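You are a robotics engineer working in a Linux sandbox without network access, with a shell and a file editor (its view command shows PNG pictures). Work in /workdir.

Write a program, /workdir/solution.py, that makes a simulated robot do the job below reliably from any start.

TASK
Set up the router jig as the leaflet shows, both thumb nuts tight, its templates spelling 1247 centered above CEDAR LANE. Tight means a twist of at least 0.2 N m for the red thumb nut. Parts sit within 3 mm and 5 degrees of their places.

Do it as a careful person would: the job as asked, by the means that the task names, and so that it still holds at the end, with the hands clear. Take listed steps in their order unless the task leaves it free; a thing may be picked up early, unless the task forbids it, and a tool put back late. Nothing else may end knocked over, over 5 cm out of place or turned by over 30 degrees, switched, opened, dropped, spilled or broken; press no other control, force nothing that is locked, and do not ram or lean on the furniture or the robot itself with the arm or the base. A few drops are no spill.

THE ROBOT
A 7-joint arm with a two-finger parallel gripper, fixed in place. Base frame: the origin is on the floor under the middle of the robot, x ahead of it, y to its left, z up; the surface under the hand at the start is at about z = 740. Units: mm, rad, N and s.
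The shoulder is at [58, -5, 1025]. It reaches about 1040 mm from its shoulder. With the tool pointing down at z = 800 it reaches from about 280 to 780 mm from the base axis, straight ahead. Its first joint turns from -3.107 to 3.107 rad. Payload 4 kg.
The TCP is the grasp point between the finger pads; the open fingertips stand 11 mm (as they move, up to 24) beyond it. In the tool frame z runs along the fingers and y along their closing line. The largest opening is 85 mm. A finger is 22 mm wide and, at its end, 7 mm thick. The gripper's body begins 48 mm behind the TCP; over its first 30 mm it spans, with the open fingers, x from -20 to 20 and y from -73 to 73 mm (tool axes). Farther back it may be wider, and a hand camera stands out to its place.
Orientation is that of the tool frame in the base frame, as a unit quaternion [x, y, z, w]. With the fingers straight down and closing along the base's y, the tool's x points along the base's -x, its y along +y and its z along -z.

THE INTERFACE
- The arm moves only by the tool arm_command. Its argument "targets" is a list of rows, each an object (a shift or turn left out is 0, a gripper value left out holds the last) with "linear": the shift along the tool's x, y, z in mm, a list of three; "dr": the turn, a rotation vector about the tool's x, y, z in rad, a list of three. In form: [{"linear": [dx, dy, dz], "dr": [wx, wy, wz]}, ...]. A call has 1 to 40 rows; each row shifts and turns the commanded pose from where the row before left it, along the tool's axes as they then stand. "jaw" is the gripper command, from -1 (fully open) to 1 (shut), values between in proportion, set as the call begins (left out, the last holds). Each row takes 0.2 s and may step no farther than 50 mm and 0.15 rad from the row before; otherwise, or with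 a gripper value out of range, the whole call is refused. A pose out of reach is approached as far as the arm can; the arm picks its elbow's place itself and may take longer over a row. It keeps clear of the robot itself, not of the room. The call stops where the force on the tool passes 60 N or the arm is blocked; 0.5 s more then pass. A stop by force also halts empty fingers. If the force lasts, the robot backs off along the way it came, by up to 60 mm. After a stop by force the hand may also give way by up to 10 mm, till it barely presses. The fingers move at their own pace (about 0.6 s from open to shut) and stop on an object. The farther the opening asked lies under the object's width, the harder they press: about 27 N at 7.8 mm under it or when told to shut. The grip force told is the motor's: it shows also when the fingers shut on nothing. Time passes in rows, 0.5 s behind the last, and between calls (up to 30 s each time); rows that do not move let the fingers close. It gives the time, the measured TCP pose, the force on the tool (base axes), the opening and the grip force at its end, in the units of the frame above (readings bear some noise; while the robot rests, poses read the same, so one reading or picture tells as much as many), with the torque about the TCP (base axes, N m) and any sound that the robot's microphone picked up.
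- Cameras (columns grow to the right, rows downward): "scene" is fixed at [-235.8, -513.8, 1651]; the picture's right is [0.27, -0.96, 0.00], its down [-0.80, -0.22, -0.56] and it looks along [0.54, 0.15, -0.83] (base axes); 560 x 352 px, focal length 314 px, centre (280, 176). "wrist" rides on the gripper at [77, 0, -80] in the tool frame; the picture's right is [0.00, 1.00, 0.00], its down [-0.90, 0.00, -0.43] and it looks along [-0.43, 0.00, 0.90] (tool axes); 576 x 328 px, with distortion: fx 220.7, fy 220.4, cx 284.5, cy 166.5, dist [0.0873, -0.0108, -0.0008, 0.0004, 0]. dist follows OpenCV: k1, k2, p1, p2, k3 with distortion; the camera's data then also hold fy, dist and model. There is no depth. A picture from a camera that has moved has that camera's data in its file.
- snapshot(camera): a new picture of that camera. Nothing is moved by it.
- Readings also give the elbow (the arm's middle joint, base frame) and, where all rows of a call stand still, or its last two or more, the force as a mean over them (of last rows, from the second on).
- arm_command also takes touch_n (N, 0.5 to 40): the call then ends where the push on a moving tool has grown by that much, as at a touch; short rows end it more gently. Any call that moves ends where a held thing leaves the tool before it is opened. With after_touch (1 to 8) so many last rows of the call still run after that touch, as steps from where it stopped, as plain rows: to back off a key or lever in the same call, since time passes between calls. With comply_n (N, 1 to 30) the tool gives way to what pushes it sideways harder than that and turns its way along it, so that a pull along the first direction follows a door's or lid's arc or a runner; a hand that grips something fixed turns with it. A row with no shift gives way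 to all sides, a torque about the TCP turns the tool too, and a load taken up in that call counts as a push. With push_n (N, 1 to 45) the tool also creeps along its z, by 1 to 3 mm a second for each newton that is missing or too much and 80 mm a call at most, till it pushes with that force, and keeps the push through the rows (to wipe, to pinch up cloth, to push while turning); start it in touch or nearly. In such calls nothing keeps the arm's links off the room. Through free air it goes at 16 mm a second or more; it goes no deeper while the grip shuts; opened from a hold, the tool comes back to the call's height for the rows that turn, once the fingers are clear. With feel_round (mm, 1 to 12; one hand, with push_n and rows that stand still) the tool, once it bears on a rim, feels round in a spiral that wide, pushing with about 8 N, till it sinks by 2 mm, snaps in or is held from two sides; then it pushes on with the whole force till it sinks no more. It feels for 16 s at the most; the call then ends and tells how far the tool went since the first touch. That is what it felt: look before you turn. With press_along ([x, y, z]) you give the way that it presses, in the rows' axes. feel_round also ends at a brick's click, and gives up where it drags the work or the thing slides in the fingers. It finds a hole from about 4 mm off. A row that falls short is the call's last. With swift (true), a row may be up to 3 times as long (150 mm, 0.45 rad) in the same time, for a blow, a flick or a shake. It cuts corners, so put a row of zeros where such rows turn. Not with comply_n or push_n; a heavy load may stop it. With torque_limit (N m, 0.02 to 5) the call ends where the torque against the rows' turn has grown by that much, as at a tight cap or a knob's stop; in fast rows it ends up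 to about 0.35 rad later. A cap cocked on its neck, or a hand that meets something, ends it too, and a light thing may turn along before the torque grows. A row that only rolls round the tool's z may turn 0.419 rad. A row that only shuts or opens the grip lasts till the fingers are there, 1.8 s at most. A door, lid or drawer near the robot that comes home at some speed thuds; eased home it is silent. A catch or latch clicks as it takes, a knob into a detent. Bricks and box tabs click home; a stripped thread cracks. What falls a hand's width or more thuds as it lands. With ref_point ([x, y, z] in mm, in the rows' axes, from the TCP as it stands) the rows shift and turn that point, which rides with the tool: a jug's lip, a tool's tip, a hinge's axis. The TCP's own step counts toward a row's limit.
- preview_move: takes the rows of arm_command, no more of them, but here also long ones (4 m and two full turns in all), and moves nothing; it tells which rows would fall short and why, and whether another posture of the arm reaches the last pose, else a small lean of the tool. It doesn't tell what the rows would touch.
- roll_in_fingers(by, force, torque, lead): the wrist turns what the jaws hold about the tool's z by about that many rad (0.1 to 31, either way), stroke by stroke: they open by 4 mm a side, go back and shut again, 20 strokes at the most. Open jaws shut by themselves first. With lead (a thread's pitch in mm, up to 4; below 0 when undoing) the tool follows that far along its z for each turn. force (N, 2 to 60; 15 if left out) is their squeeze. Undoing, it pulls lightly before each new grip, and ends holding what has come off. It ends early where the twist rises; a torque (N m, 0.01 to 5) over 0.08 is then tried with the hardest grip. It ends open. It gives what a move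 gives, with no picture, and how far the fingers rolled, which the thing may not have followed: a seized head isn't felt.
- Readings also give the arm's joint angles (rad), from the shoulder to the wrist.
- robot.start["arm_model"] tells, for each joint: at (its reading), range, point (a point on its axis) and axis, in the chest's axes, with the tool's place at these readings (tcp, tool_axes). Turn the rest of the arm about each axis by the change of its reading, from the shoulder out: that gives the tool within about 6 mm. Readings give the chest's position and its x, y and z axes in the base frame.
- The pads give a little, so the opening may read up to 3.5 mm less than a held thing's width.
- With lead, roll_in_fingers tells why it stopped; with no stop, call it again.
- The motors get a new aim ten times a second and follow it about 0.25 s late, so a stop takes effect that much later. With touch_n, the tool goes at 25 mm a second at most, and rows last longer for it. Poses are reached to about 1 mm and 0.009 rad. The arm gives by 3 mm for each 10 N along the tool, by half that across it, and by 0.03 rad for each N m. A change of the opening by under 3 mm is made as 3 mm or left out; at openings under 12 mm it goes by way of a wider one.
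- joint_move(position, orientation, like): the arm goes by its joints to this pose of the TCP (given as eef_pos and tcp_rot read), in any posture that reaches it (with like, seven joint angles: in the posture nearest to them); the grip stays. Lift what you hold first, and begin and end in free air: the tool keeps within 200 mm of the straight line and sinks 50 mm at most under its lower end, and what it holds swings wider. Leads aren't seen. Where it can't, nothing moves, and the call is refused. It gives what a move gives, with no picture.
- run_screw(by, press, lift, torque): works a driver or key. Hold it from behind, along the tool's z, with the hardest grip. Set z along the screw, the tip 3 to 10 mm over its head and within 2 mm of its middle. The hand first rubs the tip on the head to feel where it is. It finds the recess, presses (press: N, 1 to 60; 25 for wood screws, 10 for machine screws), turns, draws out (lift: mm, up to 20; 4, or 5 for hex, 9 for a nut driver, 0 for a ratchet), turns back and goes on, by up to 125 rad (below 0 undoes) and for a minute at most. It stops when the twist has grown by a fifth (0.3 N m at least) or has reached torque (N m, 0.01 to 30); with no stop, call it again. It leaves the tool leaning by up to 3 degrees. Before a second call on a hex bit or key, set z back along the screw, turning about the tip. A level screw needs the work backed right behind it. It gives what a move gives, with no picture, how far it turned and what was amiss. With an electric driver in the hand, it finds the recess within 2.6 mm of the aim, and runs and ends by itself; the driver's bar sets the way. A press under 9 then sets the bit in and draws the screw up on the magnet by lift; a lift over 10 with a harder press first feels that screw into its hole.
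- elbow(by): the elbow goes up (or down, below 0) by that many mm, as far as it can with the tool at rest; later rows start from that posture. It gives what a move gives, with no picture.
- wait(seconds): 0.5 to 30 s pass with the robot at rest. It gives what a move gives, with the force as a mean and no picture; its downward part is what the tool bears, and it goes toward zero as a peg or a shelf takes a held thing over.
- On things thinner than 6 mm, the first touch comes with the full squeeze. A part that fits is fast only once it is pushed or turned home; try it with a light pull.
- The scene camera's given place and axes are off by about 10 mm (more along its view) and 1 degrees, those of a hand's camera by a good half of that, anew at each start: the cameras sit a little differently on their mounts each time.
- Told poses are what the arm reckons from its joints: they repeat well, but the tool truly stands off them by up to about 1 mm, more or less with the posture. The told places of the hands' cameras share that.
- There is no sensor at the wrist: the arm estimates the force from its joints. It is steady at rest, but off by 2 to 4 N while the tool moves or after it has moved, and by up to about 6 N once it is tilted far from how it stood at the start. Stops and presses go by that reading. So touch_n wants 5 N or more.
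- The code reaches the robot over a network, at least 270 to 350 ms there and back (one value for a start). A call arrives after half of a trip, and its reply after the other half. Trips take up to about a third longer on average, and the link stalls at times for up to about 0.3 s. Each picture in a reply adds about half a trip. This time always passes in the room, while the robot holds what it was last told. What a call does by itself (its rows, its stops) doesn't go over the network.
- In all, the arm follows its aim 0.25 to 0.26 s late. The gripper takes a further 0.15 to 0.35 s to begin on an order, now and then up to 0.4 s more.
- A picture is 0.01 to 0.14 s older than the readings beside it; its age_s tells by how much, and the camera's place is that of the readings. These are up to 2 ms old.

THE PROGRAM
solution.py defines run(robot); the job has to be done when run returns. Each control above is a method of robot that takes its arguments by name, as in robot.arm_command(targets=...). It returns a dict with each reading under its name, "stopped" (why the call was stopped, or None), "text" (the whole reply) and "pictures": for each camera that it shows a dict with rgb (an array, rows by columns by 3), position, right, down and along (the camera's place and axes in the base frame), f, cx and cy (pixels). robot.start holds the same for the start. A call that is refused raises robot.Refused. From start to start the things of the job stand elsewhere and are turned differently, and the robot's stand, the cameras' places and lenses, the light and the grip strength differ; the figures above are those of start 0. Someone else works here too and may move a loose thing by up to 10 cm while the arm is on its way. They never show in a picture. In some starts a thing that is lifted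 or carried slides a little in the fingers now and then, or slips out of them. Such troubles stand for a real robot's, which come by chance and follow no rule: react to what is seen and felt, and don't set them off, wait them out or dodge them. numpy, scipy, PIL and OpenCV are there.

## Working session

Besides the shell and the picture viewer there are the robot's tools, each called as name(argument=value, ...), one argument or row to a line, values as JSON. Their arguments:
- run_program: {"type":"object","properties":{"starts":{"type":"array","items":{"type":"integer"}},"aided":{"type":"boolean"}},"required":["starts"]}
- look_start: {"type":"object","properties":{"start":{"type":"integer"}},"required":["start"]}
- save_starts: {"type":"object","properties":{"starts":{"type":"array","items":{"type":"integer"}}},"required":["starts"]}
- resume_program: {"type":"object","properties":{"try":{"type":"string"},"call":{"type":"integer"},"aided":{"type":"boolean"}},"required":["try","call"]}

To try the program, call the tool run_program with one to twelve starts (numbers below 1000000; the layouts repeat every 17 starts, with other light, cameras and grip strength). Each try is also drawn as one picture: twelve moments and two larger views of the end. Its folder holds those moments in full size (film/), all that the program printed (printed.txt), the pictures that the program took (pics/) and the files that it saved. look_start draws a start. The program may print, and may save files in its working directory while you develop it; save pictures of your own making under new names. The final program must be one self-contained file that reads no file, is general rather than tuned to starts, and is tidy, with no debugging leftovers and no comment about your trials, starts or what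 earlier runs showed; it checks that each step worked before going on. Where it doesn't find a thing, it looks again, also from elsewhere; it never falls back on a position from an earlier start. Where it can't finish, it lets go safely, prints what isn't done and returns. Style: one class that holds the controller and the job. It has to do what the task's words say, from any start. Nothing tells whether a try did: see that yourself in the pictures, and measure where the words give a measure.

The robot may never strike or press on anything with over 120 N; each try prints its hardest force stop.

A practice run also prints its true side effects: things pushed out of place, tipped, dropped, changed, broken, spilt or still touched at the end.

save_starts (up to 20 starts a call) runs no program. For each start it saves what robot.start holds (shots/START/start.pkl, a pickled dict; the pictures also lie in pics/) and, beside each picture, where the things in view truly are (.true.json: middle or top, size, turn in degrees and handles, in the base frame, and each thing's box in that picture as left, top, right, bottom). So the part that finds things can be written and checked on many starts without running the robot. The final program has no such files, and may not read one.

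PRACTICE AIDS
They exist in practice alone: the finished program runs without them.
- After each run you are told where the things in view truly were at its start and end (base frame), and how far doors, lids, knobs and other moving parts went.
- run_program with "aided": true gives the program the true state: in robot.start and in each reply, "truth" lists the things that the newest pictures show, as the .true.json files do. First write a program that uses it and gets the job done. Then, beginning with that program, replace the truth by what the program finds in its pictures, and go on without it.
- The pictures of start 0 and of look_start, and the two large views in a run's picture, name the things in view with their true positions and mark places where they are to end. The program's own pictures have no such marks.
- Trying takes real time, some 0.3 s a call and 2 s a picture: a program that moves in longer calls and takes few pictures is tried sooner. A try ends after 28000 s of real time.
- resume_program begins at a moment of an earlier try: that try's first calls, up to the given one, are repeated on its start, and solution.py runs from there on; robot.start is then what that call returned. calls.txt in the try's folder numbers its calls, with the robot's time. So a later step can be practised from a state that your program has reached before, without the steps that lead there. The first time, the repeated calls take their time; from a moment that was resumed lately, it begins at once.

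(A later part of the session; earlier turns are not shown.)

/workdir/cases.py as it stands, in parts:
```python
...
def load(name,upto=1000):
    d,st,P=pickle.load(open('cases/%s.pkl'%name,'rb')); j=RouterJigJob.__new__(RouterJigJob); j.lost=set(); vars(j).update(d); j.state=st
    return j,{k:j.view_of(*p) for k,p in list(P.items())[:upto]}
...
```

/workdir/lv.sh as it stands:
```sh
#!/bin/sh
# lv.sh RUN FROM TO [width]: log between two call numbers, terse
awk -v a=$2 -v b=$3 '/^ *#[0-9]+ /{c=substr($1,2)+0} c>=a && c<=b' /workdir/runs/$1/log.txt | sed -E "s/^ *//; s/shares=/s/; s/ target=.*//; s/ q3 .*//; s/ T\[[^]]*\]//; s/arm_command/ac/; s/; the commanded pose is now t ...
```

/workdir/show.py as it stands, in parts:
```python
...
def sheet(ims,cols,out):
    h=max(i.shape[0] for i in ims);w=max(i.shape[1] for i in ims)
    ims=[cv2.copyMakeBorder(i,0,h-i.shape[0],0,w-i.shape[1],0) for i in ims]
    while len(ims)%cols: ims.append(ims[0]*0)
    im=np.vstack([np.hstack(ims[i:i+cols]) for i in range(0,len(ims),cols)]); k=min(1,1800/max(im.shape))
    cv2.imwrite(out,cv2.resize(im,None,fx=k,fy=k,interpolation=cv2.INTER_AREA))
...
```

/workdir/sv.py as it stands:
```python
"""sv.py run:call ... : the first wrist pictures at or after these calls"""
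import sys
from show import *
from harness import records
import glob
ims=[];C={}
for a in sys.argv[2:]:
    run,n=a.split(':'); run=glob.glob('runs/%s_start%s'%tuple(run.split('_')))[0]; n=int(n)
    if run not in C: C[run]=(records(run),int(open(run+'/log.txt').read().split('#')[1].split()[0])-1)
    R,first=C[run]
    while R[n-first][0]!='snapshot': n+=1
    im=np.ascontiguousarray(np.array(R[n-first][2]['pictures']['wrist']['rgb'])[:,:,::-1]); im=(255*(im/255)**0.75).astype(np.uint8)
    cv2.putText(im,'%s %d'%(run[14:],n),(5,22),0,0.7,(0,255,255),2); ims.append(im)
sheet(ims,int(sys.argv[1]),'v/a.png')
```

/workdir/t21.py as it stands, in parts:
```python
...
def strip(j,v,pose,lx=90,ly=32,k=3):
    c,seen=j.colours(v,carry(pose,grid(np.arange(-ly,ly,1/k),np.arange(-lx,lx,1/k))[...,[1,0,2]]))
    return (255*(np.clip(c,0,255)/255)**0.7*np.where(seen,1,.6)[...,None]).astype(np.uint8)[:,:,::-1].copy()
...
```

```bash
cd /workdir; ls runs | grep 030_start311; ./lv.sh 030_start311 100 260 170 | grep -v -E "^#[0-9]+ [0-9]+s (ac\[[0-9]+\] *->|joint_move)" | head -120
```

```text
030_start311
#101 269s ac[6] {touch_n: 6.0} -> [393.1, -425.8, 803.8] F[-0.5, 1.3, 2.6] w21.9
#102 271s ac[1] {jaw: 1.0} -> [393.2, -425.8, 804.0] F[-0.2, 1.0, 2.1] w14.0
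#105 276s ac[4] {jaw: 0.58} -> [409.5, -441.9, 850.0] F[0.0, 1.1, 1.3] w18.4
#106 277s ac[1] {jaw: 1.0} -> [409.7, -441.6, 850.2] F[0.0, 1.1, 1.4] w0.0
DROP narrow rail None (0.04 58.31 57.13 yaw -179.97 pitch -0.02 roll -0.00) v 30
FAILED in insert : dropped on purpose
> recover []
> look_around [<narrow rail (410.10 -441.20 834.78 y45.18 t0.11)>]
#108 286s ac[1] {jaw: -1.0} -> [303.5, -484.1, 1002.4] F[1.3, 0.7, 1.2] w84.8
< find  <narrow rail (193.60 -237.89 765.11 y45.43 t0.00)> 
< locate   (9.08 -226.22 -11.91 yaw -179.14 pitch -0.01 roll -0.01)
< plan  <hold=(0.00 0.00 15.50 y0.00 t180.00) opening=22 depth=8.50 cost=1.00
#121 314s ac[5] {jaw: 0.48} -> [194.4, -237.6, 821.3] F[0.4, 0.3, 2.0] w21.9
< fit narrow rail <(193.73 -238.72 766.13 y45.77 t0.01) score=1.00 s[1.   0.   0.66]> 
#124 318s ac[6] {touch_n: 6.0} -> [193.8, -237.7, 781.0] F[0.3, 1.9, 2.2] w21.9
#125 319s ac[1] {jaw: 1.0} -> [193.6, -237.9, 780.7] F[-0.9, 1.5, 1.4] w14.0
TEXT stopped in row 3: the held thing left the tool
FAILED in insert : a move was stopped: stopped in row 3: the held thing left the tool
> recover []
> look_around [<narrow rail (193.27 -237.88 829.93 y45.80 t0.11)>]
#130 332s ac[1] {jaw: -1.0} -> [240.8, -124.1, 997.0] F[0.7, -1.3, 1.9] w85.3
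< find  <narrow rail (194.04 -238.07 766.19 y-134.13 t0.00)> 
< locate   (8.70 -226.85 -11.97 yaw 0.89 pitch 0.01 roll 0.01)
< plan  <hold=(-0.00 -0.00 15.50 y180.00 t180.00) opening=22 depth=8.50 cost=1.24
#145 368s ac[4] {jaw: 0.48} -> [194.0, -237.4, 821.3] F[0.4, -0.6, 1.3] w21.6
< fit narrow rail <(193.67 -238.49 766.07 y-134.14 t0.00) score=1.00 s[1.   0.   0.57]> 
#148 372s ac[6] {touch_n: 6.0} -> [193.4, -238.6, 782.0] F[0.0, 1.6, 1.5] w21.6
#149 374s ac[1] {jaw: 1.0} -> [193.3, -238.5, 782.1] F[-0.9, 0.2, 0.9] w14.0
< fit narrow rail <(402.92 -434.05 813.68 y-134.87 t0.25) score=0.98 s[0.98 0.   0.64]> 
< fit narrow rail <(402.88 -434.09 813.18 y-134.88 t0.54) score=0.98 s[0.98 0.   0.64]> 
< check_grip   grip (-0.26 -0.11 -16.03 yaw 179.99 pitch 0.72 roll -0.00) in jig (0.17 59.72 34.76 yaw 0.21 pitch 0.41 roll -0.13)
#155 386s ac[10] {touch_n: 6.0} -> [403.4, -434.2, 816.1] F[-1.0, 1.5, 0.7] w14.0
TEXT stopped in row 8: TOUCH
< fit narrow rail <(403.49 -434.55 800.72 y-135.12 t0.39) score=1.00 s[1.   0.   0.69]> 
< fit narrow rail <(403.43 -434.54 800.21 y-135.16 t0.08) score=1.00 s[1.   0.   0.67]> 
< check_grip   grip (-0.25 -0.04 -16.03 yaw 179.95 pitch 0.65 roll -0.00) in jig (0.00 60.23 22.06 yaw 0.03 pitch 0.10 roll 0.15)
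#157 388s ac[5] {touch_n: 6.0} -> [403.5, -434.3, 815.9] F[-0.6, 1.1, 1.8] w14.0
TEXT stopped in row 3: TOUCH
< fit narrow rail <(403.50 -434.54 800.62 y-135.12 t0.39) score=1.00 s[1.   0.   0.65]> 
< fit narrow rail <(403.39 -434.61 800.10 y-135.15 t0.11) score=1.00 s[1.   0.   0.61]> 
< check_grip   grip (-0.34 -0.06 -16.03 yaw 179.96 pitch 0.55 roll -0.00) in jig (0.09 60.39 21.86 yaw -0.07 pitch -0.00 roll 0.15)
> feel_round [2]
#159 406s ac[10] {push_n: 10, feel_round: 2, press_along: [0.009686663832553953, -0.002488684388206757, 0.9999499862462178]} -> [403.3, -434.3, 815.7] F[-2.8, 0.7, 6.1] w
TEXT mean force: [-3.39, 1.7, 7.45] | the tool went since the first touch: [0.1, 0.0, -0.1]
< fit narrow rail <(403.55 -434.09 800.41 y-135.16 t0.51) score=1.00 s[1.   0.   0.61]> 
< fit narrow rail <(403.45 -434.11 799.84 y-135.21 t0.35) score=1.00 s[1.  0.  0.6]> 
< check_grip   grip (-0.31 -0.03 -16.03 yaw -179.81 pitch 0.88 roll 0.00) in jig (0.29 60.07 21.67 yaw -0.35 pitch 0.04 roll -0.34)
> feel_round [2]
#161 424s ac[10] {push_n: 10, feel_round: 2, press_along: [0.014809720678432342, 0.006045436734824433, 0.9998720542489983]} -> [403.2, -434.2, 815.8] F[-1.0, -0.7, 6.1] w
TEXT mean force: [-3.61, 1.79, 7.41] | the tool went since the first touch: [-0.1, 0.2, 0.0]
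< fit narrow rail <(403.32 -434.25 800.16 y-135.11 t0.70) score=1.00 s[1.   0.   0.65]> 
< fit narrow rail <(403.28 -434.25 799.70 y-135.13 t0.59) score=1.00 s[1.   0.   0.63]> 
< check_grip   grip (-0.30 -0.07 -16.03 yaw 179.99 pitch 0.34 roll -0.00) in jig (0.30 60.11 21.77 yaw -0.04 pitch -0.57 roll 0.12)
> feel_round [3]
#163 432s ac[10] {push_n: 10, feel_round: 3, press_along: [0.015995759003365792, -0.0020444804529064333, 0.9998699694428191]} -> [400.7, -433.6, 816.4] F[0.4, 0.6, 2.1] w
TEXT mean force: [-0.7, -0.6, 7.15] | the tool went since the first touch: [-2.7, 0.6, 0.7] | stopped in row 10: it sank and bears again, or is held from two sides
< fit narrow rail <(401.06 -433.75 801.20 y-135.17 t1.43) score=1.00 s[1.   0.   0.66]> 
< fit narrow rail <(401.03 -433.77 800.73 y-135.17 t1.40) score=1.00 s[1.  0.  0.6]> 
< check_grip   grip (-0.36 -0.10 -16.03 yaw -179.99 pitch 0.32 roll 0.00) in jig (1.58 58.31 22.37 yaw -0.12 pitch -0.13 roll 1.43)
> feel_round [4]
#165 450s ac[10] {push_n: 10, feel_round: 4, press_along: [0.008065202225587449, -0.02480815368123734, 0.9996596961086249]} -> [402.7, -433.5, 816.2] F[-7.1, 0.4, 4.0] w1
TEXT mean force: [0.16, 0.31, 6.77] | the tool went since the first touch: [1.7, 0.4, -0.2]
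< fit narrow rail <(402.57 -433.52 800.40 y-135.16 t1.12) score=0.95 s[0.95 0.   0.65]> 
< fit narrow rail <(402.50 -433.56 800.06 y-135.18 t1.07) score=0.93 s[0.93 0.   0.65]> 
< check_grip   grip (-0.44 -0.05 -16.03 yaw 179.62 pitch 0.39 roll -0.00) in jig (0.26 59.50 22.17 yaw 0.21 pitch -0.41 roll 1.04)
FAILED in insert : it does not go onto its pegs
> recover []
> set_aside []
#168 456s ac[15] {touch_n: 6.0} -> [238.4, -280.3, 802.1] F[3.5, -2.8, -1.4] w17.3
TEXT stopped in row 3: TOUCH
#169 458s ac[1] {jaw: 0.51} -> [238.5, -280.0, 802.1] F[0.1, -0.8, 0.0] w21.3
< release  <narrow rail (238.35 -281.05 786.08 y-128.68 t1.37)> 
< set_aside  <narrow rail (238.35 -281.05 786.08 y-128.68 t1.37)> 
> check_jig []
#173 469s ac[1] {jaw: -1.0} -> [321.0, -346.1, 985.0] F[-0.1, 0.3, 0.6] w85.3
< find_bed  [0.53, (395.00 -290.00 778.00 y-150.00 t0.00)] 
< fit bed <(364.98 -388.44 781.99 y-132.77 t0.17) score=0.21 s[0.21 0.   0.29]> 
< fit bed <(375.11 -303.46 782.52 y-151.93 t6.15) score=0.38 s[0.38 0.   0.22]> 
< fit bed <(374.55 -303.49 781.53 y-152.22 t7.33) score=0.20 s[0.22 0.   0.2 ]> 
< check_jig   jig (360.62 -391.91 778.01 yaw -135.05 pitch -0.01 roll -0.01)
< find  <narrow rail (238.35 -281.05 786.08 y-128.68 t1.37)> 
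> look_around [<narrow rail (238.35 -281.05 786.08 y-128.68 t1.37)>]
< find  <narrow rail (231.08 -302.22 757.84 y61.60 t2.55)> 
< locate   (5.43 -171.89 -65.07 yaw -164.29 pitch -30.48 roll -2.72)
< plan  <hold=(-0.00 -0.00 15.50 y180.00 t180.00) opening=22 depth=8.50 cost=1.35
#217 623s ac[4] {jaw: 0.48} -> [226.1, -300.5, 828.7] F[0.1, 0.0, 0.3] w21.9
< fit narrow rail <(225.77 -302.07 773.33 y60.59 t0.00) score=0.60 s[0.6  0.   0.37]> 
#220 627s ac[6] {touch_n: 6.0} -> [226.3, -302.5, 802.2] F[1.6, 1.6, 1.7] w21.9
TEXT stopped in row 4: TOUCH
#224 637s ac[1] {jaw: -1.0} -> [296.5, -477.1, 856.2] F[0.8, -0.3, 1.8] w85.3
< find  <narrow rail (225.77 -302.07 773.33 y60.59 t0.00)> 
< locate   (-123.74 -22.47 -4.24 yaw -164.91 pitch -17.51 roll -18.66)
< plan  <hold=(-0.00 -0.00 15.50 y180.00 t180.00) opening=22 depth=8.50 cost=6.37
#241 689s ac[1] {jaw: 0.48} -> [225.4, -302.8, 830.5] F[0.6, -0.4, 1.3] w22.4
< fit narrow rail <(226.02 -303.90 775.39 y61.66 t0.00) score=0.64 s[0.64 0.   0.47]> 
#244 693s ac[6] {touch_n: 6.0} -> [226.6, -304.5, 802.2] F[1.8, 0.6, 1.7] w22.4
TEXT stopped in row 4: TOUCH
#248 703s ac[1] {jaw: -1.0} -> [296.2, -476.8, 856.3] F[0.7, -0.4, 1.5] w85.3
< find  <narrow rail (226.02 -303.90 775.39 y61.66 t0.00)> 
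```

```bash
cd /workdir; cat stress.py
```

```text
"""dev only: lets parts fall on the way, to practise the recovery"""
from harness import *
class Stress(Dev):
    chance=0.75; other=0; skip=('thumb nut',)
    def install(s,step):
        s.rng=getattr(s,'rng',None) or np.random.default_rng(int(abs(s.jig[0,3]*1000+s.jig[1,3]*77))%100000)
        if step.kind in s.skip: return
        s.todrop=s.rng.random()<(s.chance if step.sign else s.other)
        try: super().install(step)
        except s.troubles as e:
            s.log('STEPFAIL',step.kind,step.sign,e); print('STEPFAIL',step.kind,step.sign,e)
            if not step.sign: raise
            if s.held: s.stand_clear(); s.held=None
            s.blocked=[]; step.sign=None
    def line_up(s,target,entry):
        if s.todrop:
            s.todrop=False; w=s.held.way.width
            goal=target@flat(z=entry+5)@inverse(s.held.grip); r=s.rng.random()
            a,b=s.raised(s.aim,w),s.raised(goal,w)
            if r<0.2: mid=nudged(b,(0,0,-s.rng.random()*max(0,b[2,3]-goal[2,3]))); v=np.array((0,0,0.))
            else:
                u=s.rng.uniform(0,1) if r<0.75 else s.rng.uniform(0.75,1)
                q=s.posture(a)[0]*(1-u)+s.posture(b)[0]*u; mid=s.raised(s.chain(q)[0],w)
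                v=(s.chain(q+0.01*(s.posture(b)[0]-s.posture(a)[0]))[0]-s.chain(q)[0])[:3,3]*(1,1,0); v=v/max(norm(v),1e-6)*s.rng.uniform(0,30)
                if not(s.within_reach(nudged(mid,-2*v)) and s.within_reach(nudged(mid,2*v))): v*=0
            s.travel(nudged(mid,-2*v)); s.checkpoint('drop')
            s.follow([nudged(mid,k*v) for k in (-1,0,1,2)],jaw=1-2*(w+4)/85); s.set_opening(0)
            s.log('DROP',s.held.kind,s.held.sign,rpy(inverse(s.jig)@mid@s.held.grip),'v %.0f'%(5*norm(v)))
            raise Failed('dropped on purpose')
        super().line_up(target,entry)
```

```bash
cd /workdir; awk '/^ *#[0-9]+ /{c=substr($1,2)+0} c>=105 && c<=121' runs/030_start311/log.txt | cut -c1-220; echo ......; awk '/^ *#[0-9]+ /{c=substr($1,2)+0} c>=165 && c<=170' runs/030_start311/log.txt | cut -c1-220; python3 sv.py 2 030_311:109 030_311:111 030_311:113 030_311:115 030_311:166 030_311:174
```

```text
    #105 276s arm_command[4] {'jaw': 0.58} -> [409.5, -441.9, 850.0] F[0.0, 1.1, 1.3] T[-0.2, 0.11, -0.03] w18.4 q3 0.03 q7 -1.44 
    #106 277s arm_command[1] {'jaw': 1.0} -> [409.7, -441.6, 850.2] F[0.0, 1.1, 1.4] T[-0.19, 0.11, -0.03] w0.0 q3 0.03 q7 -1.44 
  DROP narrow rail None (0.04 58.31 57.13 yaw -179.97 pitch -0.02 roll -0.00) v 30
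  FAILED in insert : dropped on purpose
 CHECKPOINT 106 recover [] real 357s cpu 51s
 > recover []
  > look_around [<narrow rail (410.10 -441.20 834.78 y45.18 t0.11)>]
     #107 284s joint_move  -> [303.3, -484.1, 1002.6] F[1.2, 0.6, 1.4] T[-0.23, 0.14, -0.06] w0.0 q3 -0.04 q7 0.39 
     #108 286s arm_command[1] {'jaw': -1.0} -> [303.5, -484.1, 1002.4] F[1.3, 0.7, 1.2] T[-0.23, 0.15, -0.06] w84.8 q3 -0.04 q7 0.39 
     #109 snap
     #110 289s joint_move  -> [458.7, -327.5, 1001.9] F[0.7, 0.1, -0.5] T[-0.09, 0.1, 0.07] w84.8 q3 0.00 q7 -0.12 
     #111 snap
   > note 
   < note   na(9,-227,-13,t0) cl(419,93,-24,t5) cl(-357,63,-23,t0) A(-287,-19,-17,t0) 2(301,64,-14,t3) D(292,-9,-17,t0) 7(432,-37,-19,t0) 5(-352,-9,-16,t0) 1(-354,-92,-19,t0) A(350,-90,-15,t0) M(-296,-93,-20,t0) th(-432,
   #112 298s arm_command[5]  -> [452.3, -321.2, 856.3] F[0.3, 0.3, 0.9] T[-0.18, 0.0, 0.11] w84.8 q3 0.01 q7 -0.13 
   #113 snap
   #114 301s joint_move  -> [296.0, -476.9, 855.6] F[0.0, 0.9, 0.6] T[-0.21, 0.08, -0.02] w84.8 q3 -0.02 q7 0.44 
   #115 snap
 > measure 
 < measure  <(403.15 -433.55 788.41 y-134.88 t0.00) score=0.12 shares=[0.27 0.44 0.31]> 
 > find [<narrow rail>]
 < find  <narrow rail (193.60 -237.89 765.11 y45.43 t0.00)> 
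 > locate [<narrow rail (193.60 -237.89 765.11 y45.43 t0.00)>]
    #116 306s joint_move  -> [87.4, -281.5, 839.3] F[-0.2, 1.1, 2.1] T[-0.3, -0.07, 0.07] w84.8 q3 -0.02 q7 1.34 
    #117 snap
    #118 310s joint_move  -> [235.8, -188.3, 838.9] F[-0.1, 1.3, 2.2] T[-0.21, -0.21, 0.11] w84.8 q3 -0.05 q7 2.15 
    #119 snap
  > measure 
  < measure  <(194.37 -238.23 766.13 y45.81 t0.01) score=0.79 shares=[0.87 1.   0.73]> 
  > note 
  < note   R(294,-175,-20,t0) na(9,-226,-12,t0) cl(419,93,-24,t5) cl(-357,63,-23,t0) A(-287,-19,-17,t0) 2(301,64,-14,t3) D(292,-9,-17,t0) 7(432,-37,-19,t0) 5(-352,-9,-16,t0) 1(-354,-92,-19,t0) A(350,-90,-15,t0) M(-296,-9
 < locate   (9.08 -226.22 -11.91 yaw -179.14 pitch -0.01 roll -0.01)
 > plan [<narrow rail (194.37 -238.23 766.13 y45.81 t0.01)>, (403.01 -434.38 789.01 y-135.05 t0.01)]
 < plan  <hold=(0.00 0.00 15.50 y0.00 t180.00) opening=22 depth=8.50 cost=1.00 target=(403.01 -434.38 789.01 y44.95 t0.01)> 
 > approach [<narrow rail (194.37 -238.23 766.13 y45.81 t0.01)>, <hold=(0.00 0.00 15.50 y0.00 t180.00) opening=22 depth=8.50 cost=1.00 target=(403.01 -434.38 789.01 y44.95 t0.01)>]
    #120 312s arm_command[1]  -> [235.5, -189.4, 850.8] F[1.8, 2.0, 1.3] T[-0.28, 0.16, 0.06] w84.8 q3 -0.04 q7 2.13 
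    #121 314s arm_command[5] {'jaw': 0.48} -> [194.4, -237.6, 821.3] F[0.4, 0.3, 2.0] T[-0.09, -0.09, 0.11] w21.9 q3 0.09 q7 1.94 
......
     #165 450s arm_command[10] {'push_n': 10, 'feel_round': 4, 'press_along': [0.008065202225587449, -0.02480815368123734, 0.9996596961086249]} -> [402.7, -433.5, 816.2] F[-7.1, 0.4, 4.0] T[-0.2, 0.18, -0.73] w14.3 q3 -0
        TEXT mean force: [0.16, 0.31, 6.77] | the tool went since the first touch: [1.7, 0.4, -0.2]
  > check_grip []
     #166 snap
   < fit narrow rail <(402.57 -433.52 800.40 y-135.16 t1.12) score=0.95 shares=[0.95 0.   0.65]> 
   < fit narrow rail <(402.50 -433.56 800.06 y-135.18 t1.07) score=0.93 shares=[0.93 0.   0.65]> 
  < check_grip   grip (-0.44 -0.05 -16.03 yaw 179.62 pitch 0.39 roll -0.00) in jig (0.26 59.50 22.17 yaw 0.21 pitch -0.41 roll 1.04)
  FAILED in insert : it does not go onto its pegs
 CHECKPOINT 166 recover [] real 555s cpu 63s
 > recover []
  > set_aside []
     #167 454s arm_command[14]  -> [235.2, -278.4, 805.5] F[5.2, -2.2, 19.7] T[0.11, -0.04, 1.0] w18.9 q3 -0.07 q7 1.81 
   > lower [35.24]
      #168 456s arm_command[15] {'touch_n': 6.0} -> [238.4, -280.3, 802.1] F[3.5, -2.8, -1.4] T[-0.16, -0.05, 0.91] w17.3 q3 -0.07 q7 1.81 
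         TEXT stopped in row 3: TOUCH
   > release []
      #169 458s arm_command[1] {'jaw': 0.51} -> [238.5, -280.0, 802.1] F[0.1, -0.8, 0.0] T[0.04, -0.03, -0.03] w21.3 q3 -0.07 q7 1.81 
      #170 460s arm_command[5]  -> [235.7, -278.4, 841.9] F[-0.7, 0.6, 0.0] T[-0.04, -0.16, -0.05] w21.3 q3 -0.10 q7 1.82 
   < release  <narrow rail (238.35 -281.05 786.08 y-128.68 t1.37)> 
  < set_aside  <narrow rail (238.35 -281.05 786.08 y-128.68 t1.37)> 
 > check_jig []
```

View /workdir/v/a.png

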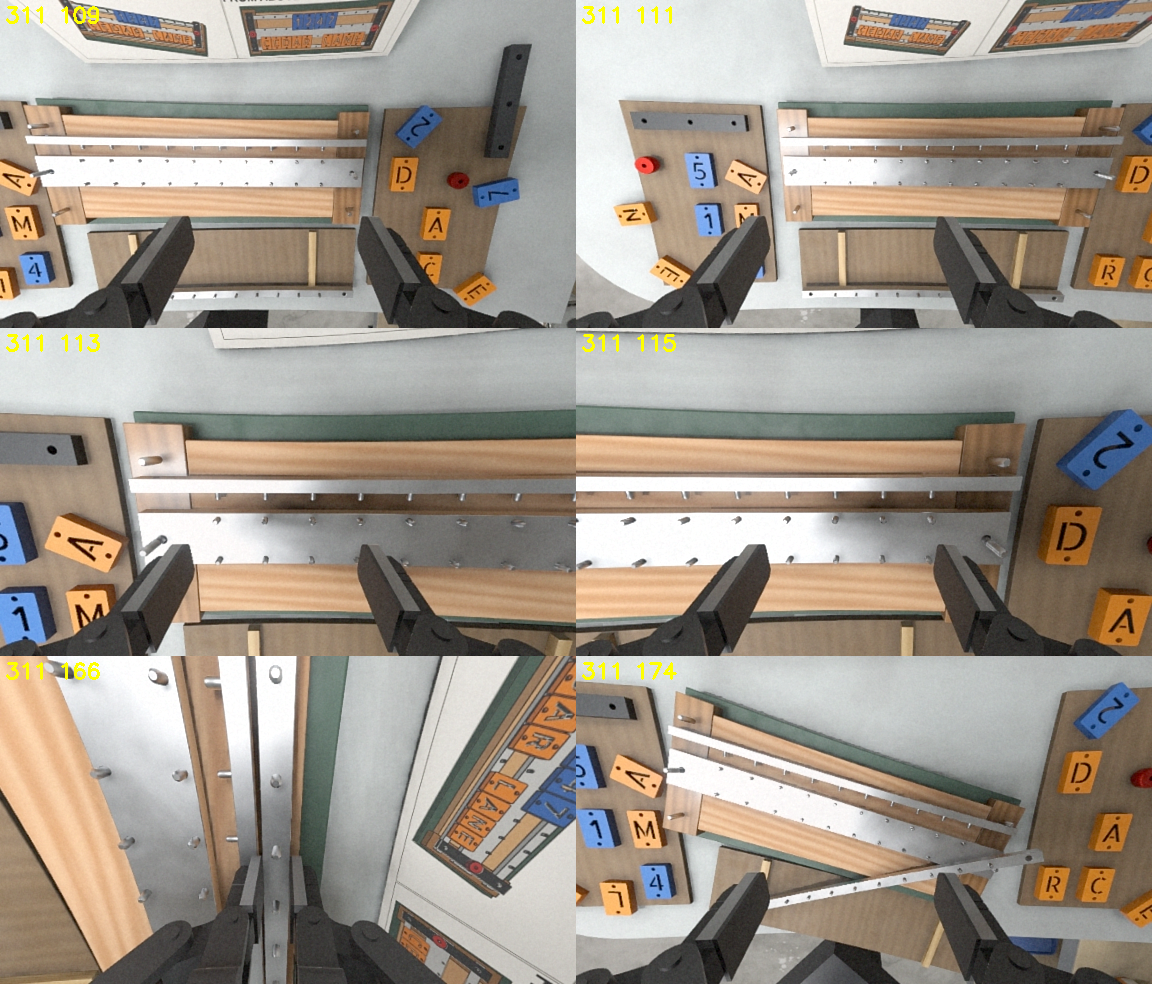

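```bash
cd /workdir; for s in 300 301 302 303 304 305 306 307 308 309 310; do echo $s $(grep -n -B1 DROP runs/030_start$s/log.txt | grep -E '#[0-9]+' | tail -1 | awk '{print $2}') $(grep DROP runs/030_start$s/log.txt | tail -1); done; cat t43.py
```

```text
300 #157 DROP narrow rail None (-4.28 11.62 58.84 yaw 0.02 pitch 0.01 roll 0.00) v 36
301 #151 DROP narrow rail None (11.37 32.01 57.79 yaw 179.91 pitch 0.20 roll 0.27) v 62
302 #60 DROP wide rail None (0.17 -3.23 57.16 yaw 0.04 pitch -0.00 roll 0.00) v 9
303 #201 DROP clamp bar None (-157.90 44.44 57.80 yaw -100.99 pitch -0.40 roll -0.03) v 85
304 #58 DROP wide rail None (11.77 -117.18 58.78 yaw 1.49 pitch -0.04 roll 0.00) v 28
305 #264 DROP narrow rail None (-0.15 -62.79 57.13 yaw -0.00 pitch -0.00 roll 0.00) v 126
306 #188 DROP narrow rail None (0.88 37.39 59.06 yaw -0.00 pitch 0.01 roll 0.00) v 121
307 #457 DROP clamp bar None (80.22 119.90 57.42 yaw -137.89 pitch 0.04 roll 0.13) v 50
308 #54 DROP wide rail None (-8.75 -117.75 59.36 yaw 178.06 pitch 0.14 roll 0.00) v 33
309 #58 DROP wide rail None (11.48 -139.61 58.93 yaw 2.35 pitch 0.06 roll -0.00) v 144
310 #133 DROP narrow rail None (-19.29 -23.59 58.58 yaw -179.96 pitch -0.18 roll -0.13) v 3
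from cases import *
from show import sheet
A=[]
for name,pts in [('376_212',[(255,110,-20)]),('382_82',[(-205,35,10),(0,35,10),(205,35,10)])]:
    j,V=load(name); print(name,len(V),rpy(inverse(j.jig)@j.in_hand().pose), carry(inverse(j.jig),(294,-686,757)))
    for p in pts:
        g=np.array(p,float); w=carry(j.jig,g)
        vs=sorted((k2 for k2 in V if j.in_sight(V[k2],w+np.array([(20,20,0),(-20,-20,0),(20,-20,0),(-20,20,0)])).all()),key=lambda k2:norm((j.eye(V[k2])[:3,3]-w)*(1,1,0.7)))[:4]
        A+=[crop(j,V[k2],g,133,3,'%s %d'%(name[:3],k2)) for k2 in (vs+vs+vs)[:4]]
sheet(A,4,'v/a.png')
```

```bash
cd /workdir; python3 cases.py 030_300:157 030_301:151 030_302:60 030_303:201 030_304:58 030_305:264 030_306:188 030_307:457 030_308:54 030_309:58 030_310:133 030_311:106; cat > t44.py <<'E'
from cases import *
from show import sheet
import sys
A=[]
for name in sys.argv[2:]:
    name,idx=name.split(':'); j,V=load(name); K=list(V)
    for i in idx.split(','):
        k=K[int(i)]; im=(255*(np.clip(V[k].image[:,:,::-1],0,255)/255)**0.75).astype(np.uint8).copy()
        cv2.putText(im,'%s %d'%(name[:3],k),(5,22),0,0.7,(0,255,255),2); A.append(im)
sheet(A,int(sys.argv[1]),'v/a.png')
E
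python3 t44.py 3 300_157:0 301_151:0 302_60:0 303_201:0 304_58:0 305_264:0 306_188:0 307_457:0 308_54:0 309_58:0 310_133:0 311_106:0
```

```text
(no output)
```

View /workdir/v/a.png

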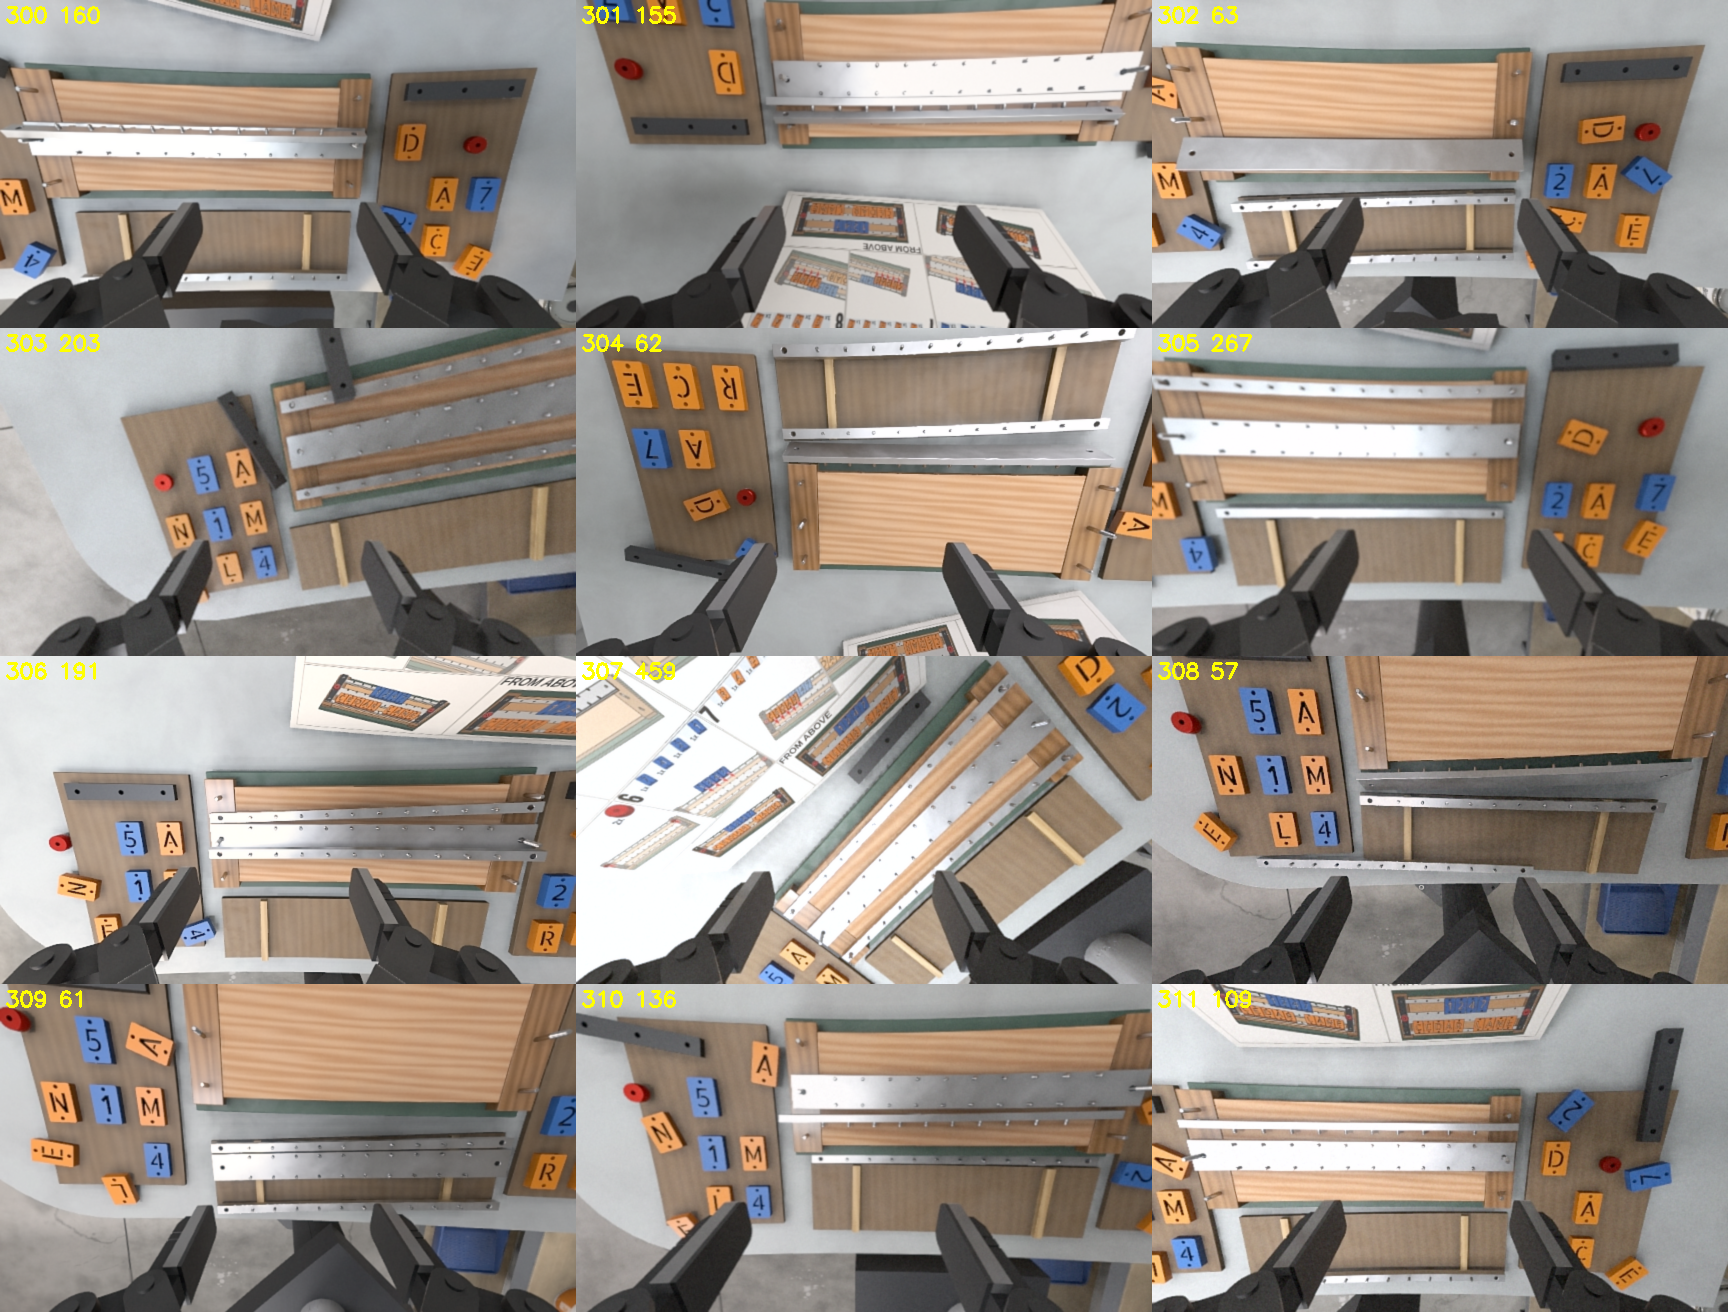

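```bash
cd /workdir; cat > t45.py <<'E'
import glob,re
tot=0;picks=0
for d in sorted(glob.glob('runs/02[2-9]_*')+glob.glob('runs/03*_*')):
    try: L=open(d+'/log.txt').read().split('\n')
    except: continue
    cur='';last=None;ph='';c=0;pk=0;n=0;tp=0
    for i,l in enumerate(L):
        m=re.match(r'\s*#(\d+) (\d+)s (\S+).* w([\d.]+) ',l)
        if m:
            c=int(m[1]);t=int(m[2]);w=float(m[4])
            if ph and w<3 and c>pk+1 and "'jaw'" not in l:
                print(d[5:],cur,'call',c,'after',c-pk-1,'calls',t-tp,'s',m[3],'in',ph,'pick no',n); ph=''; tot+=1
            if "'jaw'" in l and c>pk+1: ph=''
            if c==pk+1: tp=t
        s=l.strip()
        if s.startswith('> pick'): cur=s[9:22]; pk=c; ph='pick'; picks+=1; n+=1
        elif ph and s.startswith(('> line_up','> check_grip','> lower','> set_aside','> feel')): ph=s.split()[1]
        elif s.startswith('> release'): ph=''
print(tot,picks)
E
python3 t45.py; ./lv.sh 030_start303 200 260 200 | head -60
```

```text
029_start382 narrow rail ( call 82 after 2 calls 4 s arm_command[13] in line_up pick no 2
030_start311 narrow rail ( call 127 after 2 calls 3 s arm_command[16] in line_up pick no 4
2 927
#200 461s ac[4] {jaw: 0.34} -> [609.4, -239.3, 853.8] F[-1.2, -1.5, 0.1] w28.0
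#201 462s ac[1] {jaw: 1.0} -> [609.9, -238.9, 853.9] F[-1.2, -1.4, 0.0] w0.0
DROP clamp bar None (-157.90 44.44 57.80 yaw -100.99 pitch -0.40 roll -0.03) v 85
FAILED in insert : dropped on purpose
> recover []
> look_around [<clamp bar (612.69 -242.99 836.29 y124.04 t0.61)>]
#202 464s ac[5] {jaw: -1.0} -> [602.1, -161.7, 992.8] F[1.5, -1.5, -0.5] w85.3
#204 466s ac[3]  -> [566.2, -243.6, 992.3] F[0.9, 0.3, -0.3] w85.3
#206 471s ac[4]  -> [561.1, -220.3, 856.0] F[0.3, 1.4, 0.4] w85.3
#208 473s ac[3]  -> [592.5, -136.5, 854.8] F[0.7, -0.9, -0.6] w85.3
#210 480s joint_move  -> [655.9, 42.1, 914.0] F[1.0, -0.5, 0.3] w85.3
#212 488s joint_move  -> [569.7, 47.8, 914.0] F[1.3, -0.3, 0.6] w85.3
#214 491s ac[4]  -> [484.1, -36.7, 914.7] F[1.1, -0.8, -0.4] w85.3
#216 494s ac[4]  -> [399.8, -121.8, 914.3] F[0.8, -0.2, -1.4] w85.3
#218 497s joint_move  -> [314.5, -206.4, 914.5] F[1.7, 1.2, 0.0] w85.3
#220 501s joint_move  -> [230.4, -291.1, 914.5] F[2.5, -0.8, -1.2] w85.3
#222 504s ac[4]  -> [144.7, -375.8, 914.3] F[1.0, -0.4, -1.9] w85.3
#224 507s ac[4]  -> [60.1, -460.9, 914.3] F[0.7, 0.6, -0.4] w85.3
#226 515s joint_move  -> [66.4, -544.1, 913.9] F[-0.3, 2.1, -0.4] w85.3
#228 519s ac[6]  -> [193.4, -671.7, 913.8] F[-1.2, -0.5, -1.4] w85.3
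#230 527s joint_move  -> [187.7, -587.7, 914.9] F[1.0, -1.8, -2.1] w85.3
#232 531s ac[4]  -> [272.2, -503.6, 914.5] F[0.8, -0.9, -0.1] w85.3
#234 536s ac[4]  -> [357.1, -418.9, 914.3] F[0.1, 0.9, -2.0] w85.3
#236 542s ac[4]  -> [442.4, -333.6, 914.4] F[-0.9, -1.4, -1.2] w85.3
#238 546s ac[4]  -> [527.1, -248.5, 914.4] F[0.6, 0.5, -1.4] w85.3
#240 550s ac[4]  -> [612.3, -164.5, 914.4] F[-0.6, -0.4, -0.5] w85.3
#242 553s ac[4]  -> [696.8, -78.8, 913.4] F[-0.1, -1.5, -1.5] w85.3
< find  <clamp bar (671.06 -185.88 759.94 y155.01 t27.05)> 
#244 557s ac[3]  -> [639.3, -123.0, 839.0] F[1.0, -2.3, -0.5] w85.3
#246 559s ac[3]  -> [612.5, -209.0, 838.5] F[0.1, 0.1, 0.7] w85.3
< locate   (-265.92 23.38 -17.48 yaw -69.89 pitch -0.26 roll -27.15)
< plan  <hold=(-16.73 -4.80 18.67 y177.69 t163.85) opening=34 depth=3.99 cost=33.65> 
#248 563s ac[1]  -> [612.9, -209.5, 850.1] F[0.2, -0.6, -1.6] w85.3
#249 566s ac[7] {jaw: 0.2} -> [688.3, -208.3, 818.5] F[0.2, -1.3, 1.8] w33.6
< fit clamp bar <(670.77 -184.55 762.02 y155.67 t26.34) score=0.40 s[0.4  0.84 0.  ]> 
#251 568s ac[2]  -> [684.9, -199.5, 796.4] F[-0.6, -1.8, 1.9] w33.6
#252 570s ac[6] {touch_n: 6.0} -> [684.9, -195.4, 781.3] F[1.2, -1.1, 0.5] w33.6
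#253 571s ac[1] {jaw: 1.0} -> [684.9, -195.4, 781.3] F[1.2, -1.3, 0.4] w24.8
#254 573s ac[4]  -> [684.7, -195.1, 797.1] F[1.3, -1.8, -2.4] w24.8
> recover []
> draw_in []
#255 575s ac[9]  -> [665.1, -160.2, 795.9] F[2.9, -2.1, 0.3] w24.8
#256 577s ac[11] {touch_n: 6.0} -> [665.1, -160.7, 791.2] F[1.5, -1.2, 1.4] w24.8
TEXT stopped in row 5: TOUCH
#257 578s ac[1] {jaw: 0.27} -> [665.1, -160.7, 791.2] F[1.8, -1.4, 1.0] w31.2
#258 580s ac[5]  -> [665.2, -160.7, 831.2] F[0.2, -0.5, -1.6] w31.2
< release  <clamp bar (651.36 -148.99 772.16 y155.58 t14.77)> 
#259 582s ac[4]  -> [665.5, -161.0, 860.8] F[0.3, -1.9, -0.7] w31.2
#260 585s joint_move  -> [592.9, -136.2, 856.3] F[0.4, 0.2, -0.5] w31.2
```

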